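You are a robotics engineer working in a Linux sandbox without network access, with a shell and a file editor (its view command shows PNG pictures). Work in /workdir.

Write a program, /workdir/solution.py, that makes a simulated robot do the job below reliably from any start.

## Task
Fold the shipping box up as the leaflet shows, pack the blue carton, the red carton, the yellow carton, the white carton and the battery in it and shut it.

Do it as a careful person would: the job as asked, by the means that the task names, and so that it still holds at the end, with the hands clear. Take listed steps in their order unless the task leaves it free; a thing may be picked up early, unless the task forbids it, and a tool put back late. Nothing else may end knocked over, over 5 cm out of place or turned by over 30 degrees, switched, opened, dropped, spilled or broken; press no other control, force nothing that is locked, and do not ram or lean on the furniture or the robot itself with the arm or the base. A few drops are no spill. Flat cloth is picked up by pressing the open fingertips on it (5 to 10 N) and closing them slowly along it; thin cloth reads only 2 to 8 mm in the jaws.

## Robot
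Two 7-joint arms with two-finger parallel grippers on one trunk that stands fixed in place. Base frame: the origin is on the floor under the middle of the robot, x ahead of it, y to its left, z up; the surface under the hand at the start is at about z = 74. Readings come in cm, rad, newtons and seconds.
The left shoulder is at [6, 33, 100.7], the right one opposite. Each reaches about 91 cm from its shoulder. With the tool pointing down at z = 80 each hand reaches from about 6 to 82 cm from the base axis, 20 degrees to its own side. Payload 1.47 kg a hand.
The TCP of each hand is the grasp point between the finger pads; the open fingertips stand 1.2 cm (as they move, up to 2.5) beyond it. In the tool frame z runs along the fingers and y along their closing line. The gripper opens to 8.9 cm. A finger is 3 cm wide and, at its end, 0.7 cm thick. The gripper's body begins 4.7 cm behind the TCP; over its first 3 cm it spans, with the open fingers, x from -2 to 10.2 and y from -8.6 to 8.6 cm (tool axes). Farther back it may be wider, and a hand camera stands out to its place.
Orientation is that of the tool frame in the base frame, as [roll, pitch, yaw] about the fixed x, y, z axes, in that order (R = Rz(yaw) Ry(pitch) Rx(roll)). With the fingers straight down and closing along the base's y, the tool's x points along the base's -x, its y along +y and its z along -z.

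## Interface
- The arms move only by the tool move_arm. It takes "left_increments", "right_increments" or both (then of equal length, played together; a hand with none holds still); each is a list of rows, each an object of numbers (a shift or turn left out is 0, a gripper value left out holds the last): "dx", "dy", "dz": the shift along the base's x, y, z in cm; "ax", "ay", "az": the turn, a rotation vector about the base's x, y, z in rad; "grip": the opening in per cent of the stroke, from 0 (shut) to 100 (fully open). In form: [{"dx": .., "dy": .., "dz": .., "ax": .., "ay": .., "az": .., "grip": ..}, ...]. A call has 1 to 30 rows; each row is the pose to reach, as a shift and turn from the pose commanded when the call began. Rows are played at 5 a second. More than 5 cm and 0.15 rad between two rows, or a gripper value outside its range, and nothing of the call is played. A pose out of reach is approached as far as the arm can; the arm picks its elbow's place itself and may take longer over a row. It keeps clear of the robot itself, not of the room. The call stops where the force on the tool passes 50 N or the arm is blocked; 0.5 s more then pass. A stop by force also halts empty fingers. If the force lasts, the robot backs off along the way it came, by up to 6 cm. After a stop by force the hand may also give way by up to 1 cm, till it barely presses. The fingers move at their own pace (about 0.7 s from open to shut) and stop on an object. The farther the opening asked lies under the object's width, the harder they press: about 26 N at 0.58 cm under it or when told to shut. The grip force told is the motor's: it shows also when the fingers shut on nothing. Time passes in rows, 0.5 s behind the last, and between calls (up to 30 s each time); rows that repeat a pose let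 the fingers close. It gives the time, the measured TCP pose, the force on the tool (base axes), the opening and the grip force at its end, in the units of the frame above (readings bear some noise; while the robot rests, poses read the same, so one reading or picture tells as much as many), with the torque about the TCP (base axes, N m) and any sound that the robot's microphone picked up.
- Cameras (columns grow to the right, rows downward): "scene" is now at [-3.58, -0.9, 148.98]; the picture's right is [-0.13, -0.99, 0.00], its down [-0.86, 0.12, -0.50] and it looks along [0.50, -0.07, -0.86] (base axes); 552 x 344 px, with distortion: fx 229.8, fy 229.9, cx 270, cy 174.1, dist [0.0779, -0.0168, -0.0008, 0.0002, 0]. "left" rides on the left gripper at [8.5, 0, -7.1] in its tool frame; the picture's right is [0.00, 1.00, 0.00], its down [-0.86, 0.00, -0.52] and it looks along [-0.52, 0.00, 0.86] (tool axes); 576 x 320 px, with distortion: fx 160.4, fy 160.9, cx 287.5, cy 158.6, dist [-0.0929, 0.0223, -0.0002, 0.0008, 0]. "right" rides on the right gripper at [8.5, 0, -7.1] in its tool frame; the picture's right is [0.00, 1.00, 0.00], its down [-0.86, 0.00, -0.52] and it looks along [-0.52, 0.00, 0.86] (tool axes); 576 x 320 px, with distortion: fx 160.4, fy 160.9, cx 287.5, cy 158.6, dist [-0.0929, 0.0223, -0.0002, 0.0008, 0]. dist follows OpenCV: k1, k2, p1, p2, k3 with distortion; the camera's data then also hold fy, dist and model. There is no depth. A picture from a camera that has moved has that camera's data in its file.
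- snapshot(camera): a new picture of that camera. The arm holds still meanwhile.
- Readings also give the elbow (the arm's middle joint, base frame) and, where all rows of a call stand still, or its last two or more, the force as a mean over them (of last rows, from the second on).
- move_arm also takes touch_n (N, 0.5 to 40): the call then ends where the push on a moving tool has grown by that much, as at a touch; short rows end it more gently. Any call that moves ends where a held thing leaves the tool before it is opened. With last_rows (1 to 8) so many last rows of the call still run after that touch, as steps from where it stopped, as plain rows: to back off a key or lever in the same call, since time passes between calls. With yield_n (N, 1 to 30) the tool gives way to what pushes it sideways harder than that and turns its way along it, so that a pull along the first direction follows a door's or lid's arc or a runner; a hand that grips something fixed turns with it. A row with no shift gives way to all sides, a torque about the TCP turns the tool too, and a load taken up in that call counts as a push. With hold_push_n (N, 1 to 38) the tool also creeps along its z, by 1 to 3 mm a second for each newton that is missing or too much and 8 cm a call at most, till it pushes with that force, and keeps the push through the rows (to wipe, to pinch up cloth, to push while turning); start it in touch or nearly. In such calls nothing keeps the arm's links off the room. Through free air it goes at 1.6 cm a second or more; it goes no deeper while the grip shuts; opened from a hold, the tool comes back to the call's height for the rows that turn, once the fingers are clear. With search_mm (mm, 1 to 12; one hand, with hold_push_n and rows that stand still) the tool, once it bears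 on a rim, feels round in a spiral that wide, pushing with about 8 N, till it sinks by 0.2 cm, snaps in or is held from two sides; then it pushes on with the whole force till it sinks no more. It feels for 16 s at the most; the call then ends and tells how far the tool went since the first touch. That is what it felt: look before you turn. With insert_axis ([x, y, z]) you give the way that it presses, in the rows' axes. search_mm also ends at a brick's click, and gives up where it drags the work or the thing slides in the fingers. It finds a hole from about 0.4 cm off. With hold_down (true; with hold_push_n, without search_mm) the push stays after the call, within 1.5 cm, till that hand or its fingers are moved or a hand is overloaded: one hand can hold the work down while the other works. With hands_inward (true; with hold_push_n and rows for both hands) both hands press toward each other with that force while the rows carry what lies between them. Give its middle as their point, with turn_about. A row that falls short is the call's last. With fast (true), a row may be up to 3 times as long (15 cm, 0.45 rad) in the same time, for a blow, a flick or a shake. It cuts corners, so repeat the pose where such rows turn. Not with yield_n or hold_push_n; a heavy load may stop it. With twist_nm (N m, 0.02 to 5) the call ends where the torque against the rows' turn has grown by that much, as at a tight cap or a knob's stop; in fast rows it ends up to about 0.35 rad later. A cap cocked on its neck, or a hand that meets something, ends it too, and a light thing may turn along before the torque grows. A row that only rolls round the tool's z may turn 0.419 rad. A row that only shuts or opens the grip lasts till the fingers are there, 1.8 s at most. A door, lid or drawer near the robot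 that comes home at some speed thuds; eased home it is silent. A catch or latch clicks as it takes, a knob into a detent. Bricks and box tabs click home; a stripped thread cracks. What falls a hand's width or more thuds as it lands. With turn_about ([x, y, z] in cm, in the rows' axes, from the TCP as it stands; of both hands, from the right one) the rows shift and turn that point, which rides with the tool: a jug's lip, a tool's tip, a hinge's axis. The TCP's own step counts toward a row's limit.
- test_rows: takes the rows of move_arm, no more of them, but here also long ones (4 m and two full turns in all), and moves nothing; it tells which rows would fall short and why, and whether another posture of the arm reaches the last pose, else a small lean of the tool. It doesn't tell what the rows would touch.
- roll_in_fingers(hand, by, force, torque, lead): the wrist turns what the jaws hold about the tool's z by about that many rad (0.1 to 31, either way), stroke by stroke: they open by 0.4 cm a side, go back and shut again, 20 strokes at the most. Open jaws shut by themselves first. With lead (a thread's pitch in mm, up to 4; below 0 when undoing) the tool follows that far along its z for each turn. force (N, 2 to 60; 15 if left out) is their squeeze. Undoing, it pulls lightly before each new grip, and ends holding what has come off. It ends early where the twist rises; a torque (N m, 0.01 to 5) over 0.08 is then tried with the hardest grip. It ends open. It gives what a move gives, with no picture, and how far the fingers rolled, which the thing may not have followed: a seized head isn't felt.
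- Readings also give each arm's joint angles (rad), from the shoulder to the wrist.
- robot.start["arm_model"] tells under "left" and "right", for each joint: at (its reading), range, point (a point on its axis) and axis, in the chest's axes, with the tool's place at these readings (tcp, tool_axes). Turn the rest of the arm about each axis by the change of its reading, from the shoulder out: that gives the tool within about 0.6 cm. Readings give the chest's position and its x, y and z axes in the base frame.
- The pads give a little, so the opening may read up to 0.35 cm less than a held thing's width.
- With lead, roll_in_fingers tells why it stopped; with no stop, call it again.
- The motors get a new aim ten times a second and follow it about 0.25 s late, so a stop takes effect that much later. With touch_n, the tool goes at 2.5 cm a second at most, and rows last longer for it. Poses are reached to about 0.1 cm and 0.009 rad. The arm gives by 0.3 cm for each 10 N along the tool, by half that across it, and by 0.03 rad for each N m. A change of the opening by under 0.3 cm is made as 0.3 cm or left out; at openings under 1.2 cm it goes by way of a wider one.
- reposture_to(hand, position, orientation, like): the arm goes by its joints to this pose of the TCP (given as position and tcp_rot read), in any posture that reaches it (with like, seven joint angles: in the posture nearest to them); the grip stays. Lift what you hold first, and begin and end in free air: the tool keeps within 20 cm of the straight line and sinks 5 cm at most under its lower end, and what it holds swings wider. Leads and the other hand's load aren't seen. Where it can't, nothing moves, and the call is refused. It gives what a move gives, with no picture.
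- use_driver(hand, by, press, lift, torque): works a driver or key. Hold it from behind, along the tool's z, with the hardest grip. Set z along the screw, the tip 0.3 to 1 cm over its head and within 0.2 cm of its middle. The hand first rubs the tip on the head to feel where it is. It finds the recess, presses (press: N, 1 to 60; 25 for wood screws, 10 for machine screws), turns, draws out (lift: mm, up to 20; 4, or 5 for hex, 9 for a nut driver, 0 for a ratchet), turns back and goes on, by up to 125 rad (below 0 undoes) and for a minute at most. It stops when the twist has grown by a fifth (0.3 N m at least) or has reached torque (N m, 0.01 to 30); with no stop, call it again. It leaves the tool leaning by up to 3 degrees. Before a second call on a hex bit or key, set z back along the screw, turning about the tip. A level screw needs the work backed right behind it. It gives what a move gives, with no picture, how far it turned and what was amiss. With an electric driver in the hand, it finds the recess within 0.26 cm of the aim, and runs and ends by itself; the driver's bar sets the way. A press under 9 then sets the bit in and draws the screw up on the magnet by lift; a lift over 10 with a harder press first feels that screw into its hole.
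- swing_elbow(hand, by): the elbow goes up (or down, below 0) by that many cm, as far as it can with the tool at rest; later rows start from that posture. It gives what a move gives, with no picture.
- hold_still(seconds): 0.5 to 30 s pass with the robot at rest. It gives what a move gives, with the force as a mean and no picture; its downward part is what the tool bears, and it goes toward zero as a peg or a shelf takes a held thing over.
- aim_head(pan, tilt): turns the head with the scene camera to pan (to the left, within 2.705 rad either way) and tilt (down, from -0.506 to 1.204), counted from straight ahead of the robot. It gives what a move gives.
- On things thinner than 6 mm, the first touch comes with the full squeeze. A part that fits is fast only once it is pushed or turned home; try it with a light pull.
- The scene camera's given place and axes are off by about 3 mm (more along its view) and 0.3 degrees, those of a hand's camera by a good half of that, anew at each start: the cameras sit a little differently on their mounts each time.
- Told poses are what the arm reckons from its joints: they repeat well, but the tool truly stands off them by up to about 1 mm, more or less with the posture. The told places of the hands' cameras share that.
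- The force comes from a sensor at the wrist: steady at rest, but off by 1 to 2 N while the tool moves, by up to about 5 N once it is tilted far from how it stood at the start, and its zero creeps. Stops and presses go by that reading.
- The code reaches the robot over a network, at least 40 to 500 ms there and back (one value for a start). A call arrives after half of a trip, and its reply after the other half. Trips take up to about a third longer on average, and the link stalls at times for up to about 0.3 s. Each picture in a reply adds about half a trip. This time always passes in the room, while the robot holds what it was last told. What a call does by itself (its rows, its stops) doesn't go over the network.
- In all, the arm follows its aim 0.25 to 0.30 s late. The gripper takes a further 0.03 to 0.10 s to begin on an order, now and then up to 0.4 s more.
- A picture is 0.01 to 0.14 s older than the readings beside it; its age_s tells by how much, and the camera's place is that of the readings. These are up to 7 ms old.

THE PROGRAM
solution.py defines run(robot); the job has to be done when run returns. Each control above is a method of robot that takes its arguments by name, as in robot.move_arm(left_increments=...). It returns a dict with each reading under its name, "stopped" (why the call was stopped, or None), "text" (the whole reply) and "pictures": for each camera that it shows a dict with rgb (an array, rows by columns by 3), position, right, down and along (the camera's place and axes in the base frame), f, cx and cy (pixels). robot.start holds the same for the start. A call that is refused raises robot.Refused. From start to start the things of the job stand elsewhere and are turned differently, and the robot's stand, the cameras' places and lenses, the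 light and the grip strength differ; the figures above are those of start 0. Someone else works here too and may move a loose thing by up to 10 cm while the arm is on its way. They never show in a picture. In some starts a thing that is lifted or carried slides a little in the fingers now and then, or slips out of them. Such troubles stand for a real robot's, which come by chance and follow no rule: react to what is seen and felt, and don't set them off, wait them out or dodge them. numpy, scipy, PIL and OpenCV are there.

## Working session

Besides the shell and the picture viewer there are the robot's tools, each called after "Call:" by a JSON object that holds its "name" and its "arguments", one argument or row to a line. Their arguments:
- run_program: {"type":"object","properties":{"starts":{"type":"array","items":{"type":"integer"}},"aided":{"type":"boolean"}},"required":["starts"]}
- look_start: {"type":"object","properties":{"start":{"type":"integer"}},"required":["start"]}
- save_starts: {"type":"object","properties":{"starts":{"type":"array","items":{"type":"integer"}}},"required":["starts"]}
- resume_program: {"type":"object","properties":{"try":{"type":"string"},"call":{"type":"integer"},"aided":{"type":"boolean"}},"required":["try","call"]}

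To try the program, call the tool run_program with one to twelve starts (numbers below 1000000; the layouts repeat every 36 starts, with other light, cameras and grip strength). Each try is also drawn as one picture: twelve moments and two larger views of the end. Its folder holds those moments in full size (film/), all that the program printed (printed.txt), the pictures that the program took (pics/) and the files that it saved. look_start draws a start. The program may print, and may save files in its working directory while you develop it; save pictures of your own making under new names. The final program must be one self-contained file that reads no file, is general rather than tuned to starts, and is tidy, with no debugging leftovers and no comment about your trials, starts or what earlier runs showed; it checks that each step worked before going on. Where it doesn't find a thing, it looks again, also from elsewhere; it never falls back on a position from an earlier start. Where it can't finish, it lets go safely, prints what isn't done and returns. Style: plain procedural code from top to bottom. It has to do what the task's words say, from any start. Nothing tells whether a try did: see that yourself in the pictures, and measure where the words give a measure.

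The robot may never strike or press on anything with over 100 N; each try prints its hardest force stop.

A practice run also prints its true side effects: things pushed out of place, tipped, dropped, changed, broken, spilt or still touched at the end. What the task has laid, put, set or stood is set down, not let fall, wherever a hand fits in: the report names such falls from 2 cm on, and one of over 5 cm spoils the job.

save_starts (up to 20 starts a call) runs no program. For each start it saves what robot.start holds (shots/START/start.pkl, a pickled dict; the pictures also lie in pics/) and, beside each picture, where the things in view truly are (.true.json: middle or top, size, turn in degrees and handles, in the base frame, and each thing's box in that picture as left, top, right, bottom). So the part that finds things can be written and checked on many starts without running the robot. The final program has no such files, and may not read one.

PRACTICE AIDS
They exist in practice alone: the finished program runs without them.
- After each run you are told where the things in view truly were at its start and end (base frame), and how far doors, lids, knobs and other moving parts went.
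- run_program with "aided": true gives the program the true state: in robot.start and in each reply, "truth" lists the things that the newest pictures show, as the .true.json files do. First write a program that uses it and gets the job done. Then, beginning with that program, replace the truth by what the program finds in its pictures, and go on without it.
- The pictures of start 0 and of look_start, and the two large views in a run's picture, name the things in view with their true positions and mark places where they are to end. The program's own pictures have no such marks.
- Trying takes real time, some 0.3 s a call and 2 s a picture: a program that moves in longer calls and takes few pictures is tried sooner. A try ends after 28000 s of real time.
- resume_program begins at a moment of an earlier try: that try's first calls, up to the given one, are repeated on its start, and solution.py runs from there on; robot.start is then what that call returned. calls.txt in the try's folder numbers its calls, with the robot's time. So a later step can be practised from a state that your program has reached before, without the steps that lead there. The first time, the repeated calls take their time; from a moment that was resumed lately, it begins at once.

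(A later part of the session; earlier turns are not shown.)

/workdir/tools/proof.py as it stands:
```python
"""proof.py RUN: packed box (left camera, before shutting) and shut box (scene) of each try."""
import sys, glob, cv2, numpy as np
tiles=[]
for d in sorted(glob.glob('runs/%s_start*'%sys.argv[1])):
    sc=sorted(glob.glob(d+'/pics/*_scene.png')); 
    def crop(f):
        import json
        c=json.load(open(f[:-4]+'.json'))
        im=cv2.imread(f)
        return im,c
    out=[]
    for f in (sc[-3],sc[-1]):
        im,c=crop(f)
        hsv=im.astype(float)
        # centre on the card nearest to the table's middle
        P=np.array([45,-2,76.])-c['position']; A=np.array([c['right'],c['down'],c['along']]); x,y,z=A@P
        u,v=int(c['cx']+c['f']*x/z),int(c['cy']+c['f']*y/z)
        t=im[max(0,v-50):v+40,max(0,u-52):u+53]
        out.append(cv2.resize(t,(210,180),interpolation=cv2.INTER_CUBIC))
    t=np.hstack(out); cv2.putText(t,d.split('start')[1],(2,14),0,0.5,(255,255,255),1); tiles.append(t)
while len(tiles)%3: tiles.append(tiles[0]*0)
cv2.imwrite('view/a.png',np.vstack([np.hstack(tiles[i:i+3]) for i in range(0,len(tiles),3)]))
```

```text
truly, at the start (base frame, cm): shipping box middle [47.3, 8.5, 74.1], turned -110.0 degrees; carton middle [37.6, -19.1, 75.0], turned 166.0 degrees; shipping box inside top [47.4, 8.5, 74.3], turned -110.0 degrees; carton middle [32.5, 26.2, 75.0], turned -170.0 degrees; carton middle [50.0, -18.5, 74.9], turned 101.0 degrees; carton middle [49.3, 31.8, 75.0], turned -89.0 degrees; battery middle [68.3, 30.5, 74.8], turned -177.0 degrees; shipping box right side middle [43.3, -2.3, 74.1], turned to 0.0 degrees (shut 90.0, open 0.0); shipping box right back ear middle [52.2, -5.6, 74.1], turned to 0.0 degrees (shut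 90.0, open 0.0); shipping box right front ear middle [34.1, 1.0, 74.1], turned to -0.0 degrees (shut 90.0, open 0.0); shipping box back wall middle [56.3, 5.2, 74.1], turned to -0.0 degrees (shut 90.0, open 0.0); shipping box right lid wing middle [61.4, -7.9, 74.1], turned to 0.0 degrees (shut 90.0, open 0.0); shipping box front wall middle [38.3, 11.8, 74.1], turned to -0.0 degrees (shut 90.0, open 0.0); shipping box left front ear middle [42.1, 22.7, 74.1], turned to -0.0 degrees (shut 90.0, open 0.0); shipping box lid middle [64.7, 2.1, 74.1], turned to -0.0 degrees (shut 90.0, open 0.0); shipping box wall top middle [35.7, 12.8, 74.1], turned to -0.0 degrees (shut 90.0, open 0.0)
truly, at the end (base frame, cm): shipping box inside top [43.1, 0.8, 74.3], turned -91.0 degrees; shipping box left lid wing middle [43.2, 9.6, 77.0], turned to 87.8 degrees (shut 90.0, open 0.0); shipping box right lid wing middle [43.0, -7.9, 77.0], turned to 87.8 degrees (shut 90.0, open 0.0); shipping box left side middle [43.0, 10.0, 76.6], turned to 89.7 degrees (shut 90.0, open 0.0); shipping box right side middle [42.8, -8.3, 76.6], turned to 89.9 degrees (shut 90.0, open 0.0); shipping box lid middle [43.4, 0.8, 78.8], turned to 90.7 degrees (shut 90.0, open 0.0); shipping box wall top middle [36.1, 0.9, 79.0], turned to 79.0 degrees (shut 90.0, open 0.0); shipping box inner wall middle [36.5, 0.9, 76.7], turned to 100.0 degrees (shut 90.0, open 0.0); shipping box back wall middle [50.1, 0.8, 76.6], turned to 90.7 degrees (shut 90.0, open 0.0); shipping box front wall middle [35.8, 0.9, 76.6], turned to 89.5 degrees (shut 90.0, open 0.0); polish bottle middle [39.2, 47.0, 78.4], turned -90.0 degrees; pick tin middle [32.2, 50.5, 75.4], turned -90.0 degrees; oil bottle middle [39.2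, 53.5, 77.8], turned -90.0 degrees; duster middle [54.8, 51.1, 76.0], its own corners [[48.3, 58.3, 76.8], [53.5, 50.3, 74.1], [51.8, 45.9, 75.9], [60.0, 59.0, 74.1]], 26% lying open; lube bottle middle [39.2, 59.5, 77.0], turned -90.0 degrees; fret eraser middle [32.2, 58.5, 75.5], turned 0.0 degrees
truly, parts that move: shipping box right side turns from 90 (shut) to 0 (open) degrees: 0 at the start, 0 to 140.5 on the way, 89.9 at the end; shipping box right back ear turns from 90 (shut) to 0 (open) degrees: 0 at the start, -12.4 to 166.1 on the way, 95.3 at the end; shipping box right front ear turns from 90 (shut) to 0 (open) degrees: -0 at the start, -12.5 to 167.8 on the way, 89.6 at the end; shipping box back wall turns from 90 (shut) to 0 (open) degrees: -0 at the start, -1.6 to 90.7 on the way, 90.7 at the end; shipping box right lid wing turns from 90 (shut) to 0 (open) degrees: 0 at the start, 0 to 102.8 on the way, 87.8 at the end; shipping box front wall turns from 90 (shut) to 0 (open) degrees: -0 at the start, -0 to 91.3 on the way, 89.5 at the end; shipping box left front ear turns from 90 (shut) to 0 (open) degrees: -0 at the start, -11.5 to 168.3 on the way, 89.6 at the end; shipping box lid turns from 90 (shut) to 0 (open) degrees: -0 at the start, -2.6 to 90.7 on the way, 90.7 at the end
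packing the items: stopped in row 5 (left hand): the held thing left the tool; the commanded pose is now the measured one
Done: the box is folded, packed and shut.

start 382: the program ran to its end; ended at 682 s after 376 calls; force stops 0; side effects: none; picture: runs/090_start382/film.png
truly, at the start (base frame, cm): shipping box middle [46.5, -0.1, 74.1], turned -71.0 degrees; carton middle [55.3, -19.4, 75.0], turned 8.0 degrees; shipping box inside top [46.6, 0.0, 74.3], turned -71.0 degrees; carton middle [31.3, 28.4, 75.0], turned -127.0 degrees; carton middle [42.0, -27.2, 74.9], turned 83.0 degrees; carton middle [49.3, 29.4, 75.0], turned -133.0 degrees; battery middle [63.7, 24.0, 74.8], turned -59.0 degrees; shipping box right front ear middle [40.9, -14.1, 74.1], turned to -0.0 degrees (shut 90.0, open 0.0); shipping box right side middle [50.1, -11.1, 74.1], turned to 0.0 degrees (shut 90.0, open 0.0); shipping box front wall middle [37.4, -3.1, 74.1], turned to -0.0 degrees (shut 90.0, open 0.0); shipping box wall top middle [34.8, -4.0, 74.1], turned to -0.0 degrees (shut 90.0, open 0.0); shipping box inner wall middle [32.2, -4.9, 74.1], turned to 0.0 degrees (shut 90.0, open 0.0); polish bottle middle [39.2, 37.0, 78.4], turned -90.0 degrees; shipping box right back ear middle [59.2, -8.0, 74.1], turned to 0.0 degrees (shut 90.0, open 0.0); shipping box left side middle [42.8, 10.9, 74.1], turned to 0.0 degrees (shut 90.0, open 0.0); shipping box left back ear middle [51.8, 13.9, 74.1], turned to 0.0 degrees (shut 90.0, open 0.0)
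truly, at the end (base frame, cm): shipping box inside top [42.3, 0.2, 74.3], turned -91.0 degrees; shipping box left lid wing middle [42.5, 9.0, 76.9], turned to 87.9 degrees (shut 90.0, open 0.0); shipping box right lid wing middle [42.2, -8.6, 76.9], turned to 87.9 degrees (shut 90.0, open 0.0); shipping box left side middle [42.3, 9.3, 76.6], turned to 90.5 degrees (shut 90.0, open 0.0); shipping box right side middle [42.0, -8.9, 76.6], turned to 90.2 degrees (shut 90.0, open 0.0); polish bottle middle [39.2, 37.0, 78.4], turned -90.0 degrees; shipping box lid middle [42.6, 0.2, 78.7], turned to 91.1 degrees (shut 90.0, open 0.0); shipping box wall top middle [35.3, 0.3, 79.0], turned to 76.0 degrees (shut 90.0, open 0.0); shipping box inner wall middle [35.7, 0.3, 76.8], turned to 102.9 degrees (shut 90.0, open 0.0); shipping box back wall middle [49.3, 0.1, 76.6], turned to 90.7 degrees (shut 90.0, open 0.0); oil bottle middle [39.2, 43.5, 77.8], turned -90.0 degrees; shipping box front wall middle [35.0, 0.3, 76.6], turned to 89.6 degrees (shut 90.0, open 0.0); pick tin middle [32.2, 40.5, 75.4], turned -90.0 degrees; duster middle [54.8, 41.1, 76.0], its own corners [[48.4, 48.3, 76.8], [53.5, 40.3, 74.1], [51.8, 35.9, 75.9], [60.0, 49.0, 74.1]], 26% lying open; lube bottle middle [39.2, 49.5, 77.0], turned -90.0 degrees; fret eraser middle [32.2, 48.5, 75.5], turned 0.0 degrees
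truly, parts that move: shipping box right front ear turns from 90 (shut) to 0 (open) degrees: -0 at the start, -10.2 to 166.5 on the way, 89.6 at the end; shipping box right side turns from 90 (shut) to 0 (open) degrees: 0 at the start, 0 to 139.4 on the way, 90.2 at the end; shipping box front wall turns from 90 (shut) to 0 (open) degrees: -0 at the start, -0 to 91.2 on the way, 89.6 at the end; shipping box wall top turns from 90 (shut) to 0 (open) degrees: -0 at the start, -0 to 86.7 on the way, 76 at the end; shipping box inner wall turns from 90 (shut) to 0 (open) degrees: 0 at the start, 0 to 126.5 on the way, 102.9 at the end; shipping box right back ear turns from 90 (shut) to 0 (open) degrees: 0 at the start, -10.2 to 168.2 on the way, 95.7 at the end; shipping box left side turns from 90 (shut) to 0 (open) degrees: 0 at the start, 0 to 140.3 on the way, 90.5 at the end; shipping box left back ear turns from 90 (shut) to 0 (open) degrees: 0 at the start, -12.1 to 166.3 on the way, 94.9 at the end
packing the items: the battery is not between the fingers
Done: the box is folded, packed and shut.

start 383: the program ran to its end; ended at 771 s after 373 calls; force stops 0; side effects: none; picture: runs/090_start383/film.png
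truly, at the start (base frame, cm): shipping box middle [48.6, -3.5, 74.1], turned -89.0 degrees; carton middle [41.4, -21.6, 75.0], turned 178.0 degrees; shipping box inside top [48.8, -3.5, 74.3], turned -89.0 degrees; carton middle [38.3, 22.4, 75.0], turned -157.0 degrees; carton middle [68.9, -26.0, 74.9], turned -55.0 degrees; carton middle [52.0, 23.8, 75.0], turned -123.0 degrees; battery middle [51.4, 16.5, 74.8], turned -136.0 degrees; shipping box left side middle [48.5, 8.1, 74.1], turned to 0.0 degrees (shut 90.0, open 0.0); shipping box left front ear middle [38.8, 8.0, 74.1], turned to -0.0 degrees (shut 90.0, open 0.0); shipping box left back ear middle [58.0, 8.1, 74.1], turned to 0.0 degrees (shut 90.0, open 0.0); shipping box right front ear middle [39.0, -15.2, 74.1], turned to -0.0 degrees (shut 90.0, open 0.0); polish bottle middle [39.2, 37.0, 78.4], turned -90.0 degrees; shipping box wall top middle [36.3, -3.6, 74.1], turned to -0.0 degrees (shut 90.0, open 0.0); shipping box front wall middle [39.1, -3.6, 74.1], turned to -0.0 degrees (shut 90.0, open 0.0); shipping box inner wall middle [33.6, -3.7, 74.1], turned to 0.0 degrees (shut 90.0, open 0.0); shipping box right side middle [48.8, -15.1, 74.1], turned to 0.0 degrees (shut 90.0, open 0.0)
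truly, at the end (base frame, cm): shipping box inside top [42.1, -0.5, 74.3], turned -90.0 degrees; shipping box left lid wing middle [42.1, 8.3, 76.9], turned to 87.9 degrees (shut 90.0, open 0.0); shipping box right lid wing middle [42.1, -9.3, 76.9], turned to 87.8 degrees (shut 90.0, open 0.0); shipping box left side middle [41.9, 8.7, 76.6], turned to 90.2 degrees (shut 90.0, open 0.0); shipping box right side middle [41.9, -9.6, 76.6], turned to 89.8 degrees (shut 90.0, open 0.0); polish bottle middle [39.2, 37.0, 78.4], turned -90.0 degrees; shipping box lid middle [42.4, -0.5, 78.7], turned to 91.0 degrees (shut 90.0, open 0.0); shipping box wall top middle [35.1, -0.5, 79.0], turned to 74.6 degrees (shut 90.0, open 0.0); shipping box inner wall middle [35.4, -0.5, 76.8], turned to 104.2 degrees (shut 90.0, open 0.0); shipping box back wall middle [49.0, -0.5, 76.6], turned to 90.7 degrees (shut 90.0, open 0.0); shipping box front wall middle [34.7, -0.5, 76.6], turned to 89.6 degrees (shut 90.0, open 0.0); oil bottle middle [39.2, 43.5, 77.8], turned -90.0 degrees; pick tin middle [32.2, 40.5, 75.4], turned -90.0 degrees; duster middle [54.8, 41.1, 76.0], its own corners [[48.4, 48.3, 76.8], [53.5, 40.3, 74.1], [51.8, 35.9, 75.9], [60.0, 49.0, 74.1]], 26% lying open; lube bottle middle [39.2, 49.5, 77.0], turned -90.0 degrees; fret eraser middle [32.2, 48.5, 75.5], turned 0.0 degrees
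truly, parts that move: shipping box left side turns from 90 (shut) to 0 (open) degrees: 0 at the start, 0 to 140.5 on the way, 90.2 at the end; shipping box left front ear turns from 90 (shut) to 0 (open) degrees: -0 at the start, -12.4 to 167.4 on the way, 89.6 at the end; shipping box left back ear turns from 90 (shut) to 0 (open) degrees: 0 at the start, -12.3 to 167.2 on the way, 95.7 at the end; shipping box right front ear turns from 90 (shut) to 0 (open) degrees: -0 at the start, -10 to 166.1 on the way, 89.6 at the end; shipping box wall top turns from 90 (shut) to 0 (open) degrees: -0 at the start, -0 to 86.7 on the way, 74.6 at the end; shipping box front wall turns from 90 (shut) to 0 (open) degrees: -0 at the start, -0 to 91.1 on the way, 89.6 at the end; shipping box inner wall turns from 90 (shut) to 0 (open) degrees: 0 at the start, 0 to 126.1 on the way, 104.2 at the end; shipping box right side turns from 90 (shut) to 0 (open) degrees: 0 at the start, 0 to 139.3 on the way, 89.8 at the end
packing the items: stopped in row 15 (left hand): the held thing left the tool; the commanded pose is now the measured one
Done: the box is folded, packed and shut.
```

```bash
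cd /workdir; export OMP_NUM_THREADS=1; python tools/proof.py 090
```

```text
(no output)
```

View /workdir/view/a.png

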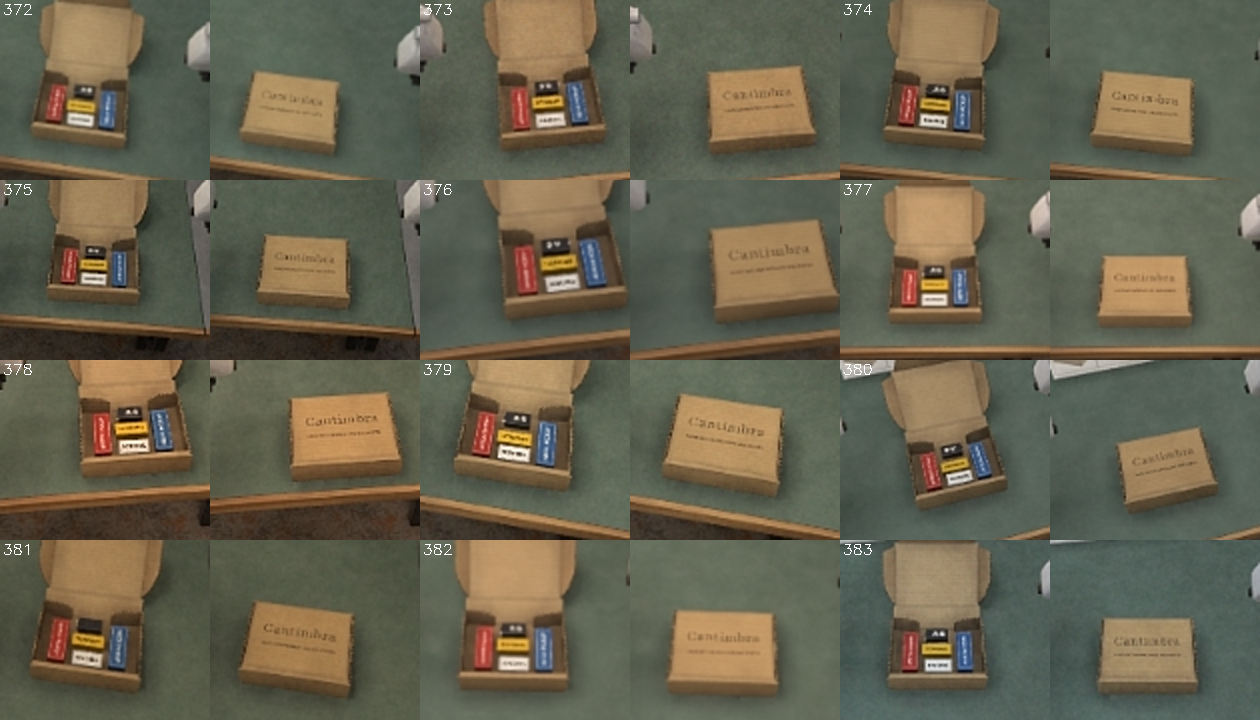

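Call:
{"name": "run_program", "arguments": {
  "starts": [420,421,422,423,424,425,426,427,428,429,430,431]
}}

```text
start 420: the program ran to its end; ended at 635 s after 348 calls; force stops 0; side effects: none; picture: runs/091_start420/film.png
truly, at the start (base frame, cm): shipping box middle [49.7, -11.6, 74.1], turned -88.0 degrees; carton middle [47.8, -33.4, 75.0], turned 112.0 degrees; shipping box inside top [49.9, -11.6, 74.3], turned -88.0 degrees; carton middle [37.0, 9.9, 75.0], turned 106.0 degrees; carton middle [36.2, -30.9, 74.9], turned -22.0 degrees; carton middle [59.0, 11.2, 75.0], turned -144.0 degrees; battery middle [51.1, 9.3, 74.8], turned 153.0 degrees; shipping box right side middle [50.1, -23.2, 74.1], turned to 0.0 degrees (shut 90.0, open 0.0); shipping box left front ear middle [39.6, -0.4, 74.1], turned to -0.0 degrees (shut 90.0, open 0.0); shipping box right front ear middle [40.4, -23.5, 74.1], turned to -0.0 degrees (shut 90.0, open 0.0); shipping box left side middle [49.3, 0.0, 74.1], turned to 0.0 degrees (shut 90.0, open 0.0); polish bottle middle [44.2, 27.0, 78.4], turned -90.0 degrees; shipping box right back ear middle [59.7, -22.8, 74.1], turned to 0.0 degrees (shut 90.0, open 0.0); shipping box front wall middle [40.2, -11.9, 74.1], turned to -0.0 degrees (shut 90.0, open 0.0); shipping box wall top middle [37.4, -12.0, 74.1], turned to -0.0 degrees (shut 90.0, open 0.0); shipping box inner wall middle [34.7, -12.1, 74.1], turned to 0.0 degrees (shut 90.0, open 0.0)
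truly, at the end (base frame, cm): shipping box inside top [41.8, -1.9, 74.3], turned -91.0 degrees; polish bottle middle [44.2, 27.0, 78.4], turned -90.0 degrees; shipping box left lid wing middle [42.0, 6.9, 77.0], turned to 87.9 degrees (shut 90.0, open 0.0); shipping box right lid wing middle [41.6, -10.7, 77.0], turned to 87.9 degrees (shut 90.0, open 0.0); shipping box left side middle [41.8, 7.2, 76.6], turned to 90.2 degrees (shut 90.0, open 0.0); shipping box right side middle [41.4, -11.0, 76.6], turned to 90.4 degrees (shut 90.0, open 0.0); oil bottle middle [44.2, 33.5, 77.8], turned -90.0 degrees; pick tin middle [37.2, 30.5, 75.4], turned -90.0 degrees; shipping box lid middle [42.1, -1.9, 78.8], turned to 90.4 degrees (shut 90.0, open 0.0); shipping box wall top middle [34.8, -1.8, 79.0], turned to 78.2 degrees (shut 90.0, open 0.0); lube bottle middle [44.2, 39.5, 77.0], turned -90.0 degrees; fret eraser middle [37.2, 38.5, 75.5], turned 0.0 degrees; shipping box inner wall middle [35.2, -1.8, 76.7], turned to 100.7 degrees (shut 90.0, open 0.0); shipping box back wall middle [48.8, -2.0, 76.6], turned to 90.7 degrees (shut 90.0, open 0.0); duster middle [59.8, 31.1, 76.0], its own corners [[53.4, 38.3, 76.8], [58.5, 30.3, 74.1], [56.9, 25.9, 75.9], [65.0, 39.0, 74.1]], 26% lying open; shipping box front wall middle [34.4, -1.8, 76.6], turned to 89.5 degrees (shut 90.0, open 0.0)
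truly, parts that move: shipping box right side turns from 90 (shut) to 0 (open) degrees: 0 at the start, 0 to 140.9 on the way, 90.4 at the end; shipping box left front ear turns from 90 (shut) to 0 (open) degrees: -0 at the start, -12.6 to 166.2 on the way, 89.6 at the end; shipping box right front ear turns from 90 (shut) to 0 (open) degrees: -0 at the start, -13.3 to 166.6 on the way, 89.6 at the end; shipping box left side turns from 90 (shut) to 0 (open) degrees: 0 at the start, 0 to 140.6 on the way, 90.2 at the end; shipping box right back ear turns from 90 (shut) to 0 (open) degrees: 0 at the start, -13.2 to 165.7 on the way, 94.6 at the end; shipping box front wall turns from 90 (shut) to 0 (open) degrees: -0 at the start, -0 to 91.2 on the way, 89.5 at the end; shipping box wall top turns from 90 (shut) to 0 (open) degrees: -0 at the start, -0 to 88.4 on the way, 78.2 at the end; shipping box inner wall turns from 90 (shut) to 0 (open) degrees: 0 at the start, 0 to 128.5 on the way, 100.7 at the end
Done: the box is folded, packed and shut.

start 421: the program ran to its end; ended at 660 s after 358 calls; force stops 0; side effects: none; picture: runs/091_start421/film.png
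truly, at the start (base frame, cm): shipping box middle [51.0, -5.0, 74.1], turned -129.0 degrees; carton middle [42.9, -26.2, 75.0], turned -157.0 degrees; shipping box inside top [51.1, -5.1, 74.3], turned -129.0 degrees; carton middle [56.3, 17.3, 75.0], turned -71.0 degrees; carton middle [65.5, -37.3, 74.9], turned -112.0 degrees; carton middle [66.7, 11.2, 75.0], turned -55.0 degrees; battery middle [40.5, 22.6, 74.8], turned -14.0 degrees; polish bottle middle [44.2, 32.0, 78.4], turned -90.0 degrees; shipping box left front ear middle [50.8, 10.2, 74.1], turned to -0.0 degrees (shut 90.0, open 0.0); oil bottle middle [44.2, 38.5, 77.8], turned -90.0 degrees; shipping box inner wall middle [39.4, 4.6, 74.1], turned to 0.0 degrees (shut 90.0, open 0.0); pick tin middle [37.2, 35.5, 75.4], turned -90.0 degrees; shipping box right back ear middle [51.0, -19.9, 74.1], turned to 0.0 degrees (shut 90.0, open 0.0); shipping box wall top middle [41.5, 2.9, 74.1], turned to -0.0 degrees (shut 90.0, open 0.0); shipping box right side middle [43.6, -13.9, 74.1], turned to 0.0 degrees (shut 90.0, open 0.0); shipping box front wall middle [43.6, 1.1, 74.1], turned to -0.0 degrees (shut 90.0, open 0.0)
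truly, at the end (base frame, cm): shipping box inside top [42.4, 0.6, 74.3], turned -91.0 degrees; polish bottle middle [44.2, 32.0, 78.4], turned -90.0 degrees; shipping box left lid wing middle [42.6, 9.3, 77.0], turned to 87.8 degrees (shut 90.0, open 0.0); shipping box right lid wing middle [42.3, -8.2, 77.0], turned to 87.8 degrees (shut 90.0, open 0.0); shipping box left side middle [42.4, 9.7, 76.6], turned to 89.6 degrees (shut 90.0, open 0.0); shipping box right side middle [42.1, -8.6, 76.6], turned to 90.0 degrees (shut 90.0, open 0.0); pick tin middle [37.2, 35.5, 75.4], turned -90.0 degrees; oil bottle middle [44.2, 38.5, 77.8], turned -90.0 degrees; shipping box lid middle [42.7, 0.6, 78.8], turned to 90.7 degrees (shut 90.0, open 0.0); shipping box wall top middle [35.4, 0.7, 79.0], turned to 76.3 degrees (shut 90.0, open 0.0); shipping box inner wall middle [35.8, 0.7, 76.7], turned to 102.6 degrees (shut 90.0, open 0.0); shipping box back wall middle [49.4, 0.5, 76.6], turned to 90.7 degrees (shut 90.0, open 0.0); shipping box front wall middle [35.1, 0.7, 76.6], turned to 89.6 degrees (shut 90.0, open 0.0); duster middle [59.8, 36.1, 76.0], its own corners [[53.4, 43.3, 76.8], [58.5, 35.3, 74.1], [56.8, 30.9, 75.9], [65.0, 44.0, 74.1]], 26% lying open; lube bottle middle [44.2, 44.5, 77.0], turned -90.0 degrees; fret eraser middle [37.2, 43.5, 75.5], turned 0.0 degrees
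truly, parts that move: shipping box left front ear turns from 90 (shut) to 0 (open) degrees: -0 at the start, -7.4 to 166.4 on the way, 89.6 at the end; shipping box inner wall turns from 90 (shut) to 0 (open) degrees: 0 at the start, 0 to 123.7 on the way, 102.6 at the end; shipping box right back ear turns from 90 (shut) to 0 (open) degrees: 0 at the start, -16.5 to 165.5 on the way, 95.2 at the end; shipping box wall top turns from 90 (shut) to 0 (open) degrees: -0 at the start, -0 to 85.1 on the way, 76.3 at the end; shipping box right side turns from 90 (shut) to 0 (open) degrees: 0 at the start, 0 to 142 on the way, 90 at the end; shipping box front wall turns from 90 (shut) to 0 (open) degrees: -0 at the start, -0 to 91.3 on the way, 89.6 at the end; shipping box left side turns from 90 (shut) to 0 (open) degrees: 0 at the start, 0 to 138.1 on the way, 89.6 at the end; shipping box left back ear turns from 90 (shut) to 0 (open) degrees: 0 at the start, -7.3 to 167.1 on the way, 96.2 at the end
packing the items: stopped in row 5 (right hand): the held thing left the tool; the commanded pose is now the measured one
Done: the box is folded, packed and shut.

start 422: the program ran to its end; ended at 689 s after 377 calls; force stops 0; side effects: none; picture: runs/091_start422/film.png
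truly, at the start (base frame, cm): shipping box middle [42.8, -6.5, 74.1], turned -95.0 degrees; carton middle [63.1, -27.7, 75.0], turned 95.0 degrees; shipping box inside top [42.9, -6.5, 74.3], turned -95.0 degrees; carton middle [39.1, 17.5, 75.0], turned 117.0 degrees; carton middle [50.7, -27.2, 74.9], turned -70.0 degrees; carton middle [50.8, 23.1, 75.0], turned -21.0 degrees; battery middle [65.8, 28.1, 74.8], turned -55.0 degrees; shipping box right side middle [41.8, -18.1, 74.1], turned to 0.0 degrees (shut 90.0, open 0.0); shipping box right back ear middle [51.3, -18.9, 74.1], turned to 0.0 degrees (shut 90.0, open 0.0); shipping box right front ear middle [32.1, -17.2, 74.1], turned to -0.0 degrees (shut 90.0, open 0.0); polish bottle middle [39.2, 32.0, 78.4], turned -90.0 degrees; shipping box back wall middle [52.3, -7.4, 74.1], turned to -0.0 degrees (shut 90.0, open 0.0); shipping box front wall middle [33.2, -5.7, 74.1], turned to -0.0 degrees (shut 90.0, open 0.0); shipping box wall top middle [30.5, -5.5, 74.1], turned to -0.0 degrees (shut 90.0, open 0.0); shipping box right lid wing middle [60.7, -18.6, 74.1], turned to 0.0 degrees (shut 90.0, open 0.0); shipping box inner wall middle [27.8, -5.2, 74.1], turned to 0.0 degrees (shut 90.0, open 0.0)
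truly, at the end (base frame, cm): shipping box inside top [42.9, 0.3, 74.3], turned -91.0 degrees; polish bottle middle [39.2, 32.0, 78.4], turned -90.0 degrees; shipping box left lid wing middle [43.1, 9.1, 76.9], turned to 87.9 degrees (shut 90.0, open 0.0); shipping box left side middle [42.9, 9.4, 76.6], turned to 90.3 degrees (shut 90.0, open 0.0); shipping box right lid wing middle [42.8, -8.5, 76.9], turned to 87.9 degrees (shut 90.0, open 0.0); shipping box right side middle [42.6, -8.8, 76.6], turned to 90.3 degrees (shut 90.0, open 0.0); oil bottle middle [39.2, 38.5, 77.8], turned -90.0 degrees; pick tin middle [32.2, 35.5, 75.4], turned -90.0 degrees; shipping box lid middle [43.2, 0.3, 78.7], turned to 91.4 degrees (shut 90.0, open 0.0); duster middle [54.8, 36.1, 76.0], its own corners [[48.4, 43.3, 76.8], [53.5, 35.3, 74.1], [51.8, 30.9, 75.9], [60.0, 44.0, 74.1]], 26% lying open; shipping box wall top middle [35.9, 0.4, 79.0], turned to 79.1 degrees (shut 90.0, open 0.0); shipping box inner wall middle [36.3, 0.4, 76.7], turned to 99.9 degrees (shut 90.0, open 0.0); shipping box back wall middle [49.9, 0.2, 76.6], turned to 90.7 degrees (shut 90.0, open 0.0); shipping box front wall middle [35.6, 0.4, 76.6], turned to 89.5 degrees (shut 90.0, open 0.0); lube bottle middle [39.2, 44.5, 77.0], turned -90.0 degrees; fret eraser middle [32.2, 43.5, 75.5], turned 0.0 degrees
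truly, parts that move: shipping box right side turns from 90 (shut) to 0 (open) degrees: 0 at the start, 0 to 141.2 on the way, 90.3 at the end; shipping box right back ear turns from 90 (shut) to 0 (open) degrees: 0 at the start, -13.8 to 166.9 on the way, 95.1 at the end; shipping box right front ear turns from 90 (shut) to 0 (open) degrees: -0 at the start, -13.9 to 169.3 on the way, 89.6 at the end; shipping box back wall turns from 90 (shut) to 0 (open) degrees: -0 at the start, -1.7 to 90.7 on the way, 90.7 at the end; shipping box front wall turns from 90 (shut) to 0 (open) degrees: -0 at the start, -0 to 91.1 on the way, 89.5 at the end; shipping box wall top turns from 90 (shut) to 0 (open) degrees: -0 at the start, -0 to 88.9 on the way, 79.1 at the end; shipping box right lid wing turns from 90 (shut) to 0 (open) degrees: 0 at the start, 0 to 103.4 on the way, 87.9 at the end; shipping box inner wall turns from 90 (shut) to 0 (open) degrees: 0 at the start, 0 to 126 on the way, 99.9 at the end
packing the items: the blue carton is not between the fingers
Done: the box is folded, packed and shut.

start 423: the program ran to its end; ended at 672 s after 331 calls; force stops 0; side effects: none; picture: runs/091_start423/film.png
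truly, at the start (base frame, cm): shipping box middle [45.8, -0.6, 74.1], turned -93.0 degrees; carton middle [41.4, -27.5, 75.0], turned 46.0 degrees; shipping box inside top [46.0, -0.6, 74.3], turned -93.0 degrees; carton middle [44.7, 26.0, 75.0], turned 125.0 degrees; carton middle [55.5, -27.0, 74.9], turned 126.0 degrees; carton middle [59.6, 17.8, 75.0], turned 154.0 degrees; battery middle [57.7, 24.2, 74.8], turned -97.0 degrees; shipping box right back ear middle [54.7, -12.6, 74.1], turned to 0.0 degrees (shut 90.0, open 0.0); shipping box right lid wing middle [64.1, -12.1, 74.1], turned to 0.0 degrees (shut 90.0, open 0.0); shipping box right side middle [45.1, -12.1, 74.1], turned to 0.0 degrees (shut 90.0, open 0.0); polish bottle middle [44.2, 37.0, 78.4], turned -90.0 degrees; shipping box left front ear middle [36.8, 11.5, 74.1], turned to -0.0 degrees (shut 90.0, open 0.0); shipping box left side middle [46.5, 11.0, 74.1], turned to 0.0 degrees (shut 90.0, open 0.0); shipping box lid middle [64.4, -1.6, 74.1], turned to -0.0 degrees (shut 90.0, open 0.0); shipping box back wall middle [55.4, -1.1, 74.1], turned to -0.0 degrees (shut 90.0, open 0.0); shipping box lid flap middle [73.0, -2.1, 74.1], turned to 0.0 degrees (shut 90.0, open 0.0)
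truly, at the end (base frame, cm): shipping box inside top [42.2, -2.8, 74.3], turned -90.0 degrees; shipping box left lid wing middle [42.2, 6.0, 76.9], turned to 87.7 degrees (shut 90.0, open 0.0); shipping box left side middle [42.0, 6.4, 76.6], turned to 89.5 degrees (shut 90.0, open 0.0); shipping box right lid wing middle [42.3, -11.6, 76.9], turned to 87.8 degrees (shut 90.0, open 0.0); shipping box right side middle [42.1, -12.0, 76.6], turned to 89.9 degrees (shut 90.0, open 0.0); polish bottle middle [44.2, 37.0, 78.4], turned -90.0 degrees; shipping box lid middle [42.5, -2.8, 78.7], turned to 91.3 degrees (shut 90.0, open 0.0); shipping box wall top middle [35.2, -2.8, 79.0], turned to 75.6 degrees (shut 90.0, open 0.0); shipping box inner wall middle [35.5, -2.8, 76.8], turned to 103.3 degrees (shut 90.0, open 0.0); shipping box back wall middle [49.2, -2.8, 76.6], turned to 90.5 degrees (shut 90.0, open 0.0); shipping box front wall middle [34.8, -2.8, 76.6], turned to 89.6 degrees (shut 90.0, open 0.0); pick tin middle [37.2, 40.5, 75.4], turned -90.0 degrees; oil bottle middle [44.2, 43.5, 77.8], turned -90.0 degrees; duster middle [59.8, 41.1, 76.0], its own corners [[53.4, 48.3, 76.8], [58.5, 40.3, 74.1], [56.8, 35.9, 75.9], [65.0, 49.0, 74.1]], 26% lying open; fret eraser middle [37.2, 48.5, 75.5], turned 0.0 degrees; lube bottle middle [44.2, 49.5, 77.0], turned -90.0 degrees
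truly, parts that move: shipping box right back ear turns from 90 (shut) to 0 (open) degrees: 0 at the start, -10 to 167.4 on the way, 95.9 at the end; shipping box right lid wing turns from 90 (shut) to 0 (open) degrees: 0 at the start, 0 to 103.1 on the way, 87.8 at the end; shipping box right side turns from 90 (shut) to 0 (open) degrees: 0 at the start, 0 to 139.3 on the way, 89.9 at the end; shipping box left front ear turns from 90 (shut) to 0 (open) degrees: -0 at the start, -13.7 to 166.2 on the way, 89.6 at the end; shipping box left side turns from 90 (shut) to 0 (open) degrees: 0 at the start, 0 to 141.1 on the way, 89.5 at the end; shipping box lid turns from 90 (shut) to 0 (open) degrees: -0 at the start, -1.9 to 91.3 on the way, 91.3 at the end; shipping box back wall turns from 90 (shut) to 0 (open) degrees: -0 at the start, -1.6 to 90.7 on the way, 90.5 at the end; shipping box lid flap turns from 90 (shut) to 0 (open) degrees: 0 at the start, 0 to 110.5 on the way, 89 at the end
Done: the box is folded, packed and shut.

start 424: the program ran to its end; ended at 779 s after 352 calls; force stops 0; side effects: none; picture: runs/091_start424/film.png
truly, at the start (base frame, cm): shipping box middle [57.9, 0.0, 74.1], turned -89.0 degrees; carton middle [66.7, -20.4, 75.0], turned 153.0 degrees; shipping box inside top [58.0, 0.0, 74.3], turned -89.0 degrees; carton middle [57.0, 26.4, 75.0], turned 76.0 degrees; carton middle [57.4, -28.2, 74.9], turned 150.0 degrees; carton middle [64.0, 21.4, 75.0], turned -110.0 degrees; battery middle [79.3, 20.5, 74.8], turned 74.0 degrees; shipping box right front ear middle [48.3, -11.7, 74.1], turned to -0.0 degrees (shut 90.0, open 0.0); shipping box right side middle [58.0, -11.6, 74.1], turned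 to 0.0 degrees (shut 90.0, open 0.0); shipping box inner wall middle [42.9, -0.2, 74.1], turned to 0.0 degrees (shut 90.0, open 0.0); shipping box wall top middle [45.6, -0.2, 74.1], turned to -0.0 degrees (shut 90.0, open 0.0); shipping box front wall middle [48.3, -0.1, 74.1], turned to -0.0 degrees (shut 90.0, open 0.0); shipping box left front ear middle [48.0, 11.4, 74.1], turned to -0.0 degrees (shut 90.0, open 0.0); polish bottle middle [54.2, 37.0, 78.4], turned -90.0 degrees; shipping box right back ear middle [67.6, -11.4, 74.1], turned to 0.0 degrees (shut 90.0, open 0.0); pick tin middle [47.2, 40.5, 75.4], turned -90.0 degrees
truly, at the end (base frame, cm): shipping box inside top [51.1, 0.5, 74.3], turned -90.0 degrees; shipping box right lid wing middle [51.1, -8.3, 76.9], turned to 87.8 degrees (shut 90.0, open 0.0); shipping box right side middle [50.9, -8.6, 76.6], turned to 90.1 degrees (shut 90.0, open 0.0); shipping box left lid wing middle [51.2, 9.3, 76.9], turned to 87.8 degrees (shut 90.0, open 0.0); shipping box left side middle [51.0, 9.7, 76.6], turned to 89.9 degrees (shut 90.0, open 0.0); polish bottle middle [54.2, 37.0, 78.4], turned -90.0 degrees; shipping box lid middle [51.4, 0.5, 78.7], turned to 91.3 degrees (shut 90.0, open 0.0); pick tin middle [47.2, 40.5, 75.4], turned -90.0 degrees; shipping box wall top middle [44.1, 0.5, 79.0], turned to 77.6 degrees (shut 90.0, open 0.0); oil bottle middle [54.2, 43.5, 77.8], turned -90.0 degrees; shipping box back wall middle [58.1, 0.5, 76.6], turned to 90.7 degrees (shut 90.0, open 0.0); shipping box inner wall middle [44.5, 0.5, 76.7], turned to 101.4 degrees (shut 90.0, open 0.0); shipping box front wall middle [43.8, 0.5, 76.6], turned to 89.6 degrees (shut 90.0, open 0.0); duster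 middle [69.8, 41.1, 76.0], its own corners [[63.4, 48.3, 76.8], [68.5, 40.3, 74.1], [66.8, 36.0, 75.9], [75.0, 49.0, 74.1]], 26% lying open; fret eraser middle [47.2, 48.5, 75.5], turned 0.0 degrees; lube bottle middle [54.2, 49.5, 77.0], turned -90.0 degrees
truly, parts that move: shipping box right front ear turns from 90 (shut) to 0 (open) degrees: -0 at the start, -11.7 to 166.7 on the way, 89.6 at the end; shipping box right side turns from 90 (shut) to 0 (open) degrees: 0 at the start, 0 to 140.2 on the way, 90.1 at the end; shipping box inner wall turns from 90 (shut) to 0 (open) degrees: 0 at the start, 0 to 130.8 on the way, 101.4 at the end; shipping box wall top turns from 90 (shut) to 0 (open) degrees: -0 at the start, -4.4 to 86.5 on the way, 77.6 at the end; shipping box front wall turns from 90 (shut) to 0 (open) degrees: -0 at the start, -0 to 91.2 on the way, 89.6 at the end; shipping box left front ear turns from 90 (shut) to 0 (open) degrees: -0 at the start, -9.8 to 166.7 on the way, 89.6 at the end; shipping box right back ear turns from 90 (shut) to 0 (open) degrees: 0 at the start, -11.7 to 165.8 on the way, 95.8 at the end; shipping box left side turns from 90 (shut) to 0 (open) degrees: 0 at the start, 0 to 139.2 on the way, 89.9 at the end
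packing the items: the yellow carton has moved
Done: the box is folded, packed and shut.

start 425: the program ran to its end; ended at 649 s after 333 calls; force stops 0; side effects: none; picture: runs/091_start425/film.png
truly, at the start (base frame, cm): shipping box middle [46.4, 3.8, 74.1], turned -99.0 degrees; carton middle [47.5, -22.9, 75.0], turned -10.0 degrees; shipping box inside top [46.6, 3.8, 74.3], turned -99.0 degrees; carton middle [41.4, 23.8, 75.0], turned 130.0 degrees; carton middle [36.6, -16.2, 74.9], turned 168.0 degrees; carton middle [70.2, 25.6, 75.0], turned -141.0 degrees; battery middle [59.2, 20.0, 74.8], turned -125.0 degrees; shipping box right side middle [44.6, -7.6, 74.1], turned to 0.0 degrees (shut 90.0, open 0.0); shipping box right back ear middle [54.0, -9.1, 74.1], turned to 0.0 degrees (shut 90.0, open 0.0); shipping box right front ear middle [34.9, -6.0, 74.1], turned to -0.0 degrees (shut 90.0, open 0.0); polish bottle middle [44.2, 42.0, 78.4], turned -90.0 degrees; shipping box left front ear middle [38.6, 16.8, 74.1], turned to -0.0 degrees (shut 90.0, open 0.0); shipping box left side middle [48.2, 15.3, 74.1], turned to 0.0 degrees (shut 90.0, open 0.0); shipping box right lid wing middle [63.4, -9.5, 74.1], turned to 0.0 degrees (shut 90.0, open 0.0); shipping box back wall middle [55.8, 2.3, 74.1], turned to -0.0 degrees (shut 90.0, open 0.0); shipping box front wall middle [36.9, 5.3, 74.1], turned to -0.0 degrees (shut 90.0, open 0.0)
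truly, at the end (base frame, cm): shipping box inside top [42.1, 0.8, 74.3], turned -95.0 degrees; shipping box right lid wing middle [41.4, -8.0, 76.9], turned to 87.8 degrees (shut 90.0, open 0.0); shipping box left lid wing middle [42.9, 9.5, 76.9], turned to 87.8 degrees (shut 90.0, open 0.0); shipping box left side middle [42.7, 9.9, 76.6], turned to 89.8 degrees (shut 90.0, open 0.0); shipping box right side middle [41.2, -8.3, 76.6], turned to 89.8 degrees (shut 90.0, open 0.0); shipping box lid middle [42.4, 0.8, 78.7], turned to 91.2 degrees (shut 90.0, open 0.0); polish bottle middle [44.2, 42.0, 78.4], turned -90.0 degrees; shipping box wall top middle [35.1, 1.4, 79.0], turned to 79.6 degrees (shut 90.0, open 0.0); shipping box back wall middle [49.1, 0.2, 76.6], turned to 90.7 degrees (shut 90.0, open 0.0); shipping box inner wall middle [35.5, 1.4, 76.7], turned to 99.4 degrees (shut 90.0, open 0.0); shipping box front wall middle [34.8, 1.4, 76.6], turned to 89.5 degrees (shut 90.0, open 0.0); pick tin middle [37.2, 45.5, 75.4], turned -90.0 degrees; oil bottle middle [44.2, 48.5, 77.8], turned -90.0 degrees; duster middle [59.8, 46.1, 76.0], its own corners [[53.4, 53.3, 76.8], [58.5, 45.3, 74.1], [56.8, 40.9, 75.9], [65.0, 54.0, 74.1]], 26% lying open; fret eraser middle [37.2, 53.5, 75.5], turned 0.0 degrees; lube bottle middle [44.2, 54.5, 77.0], turned -90.0 degrees
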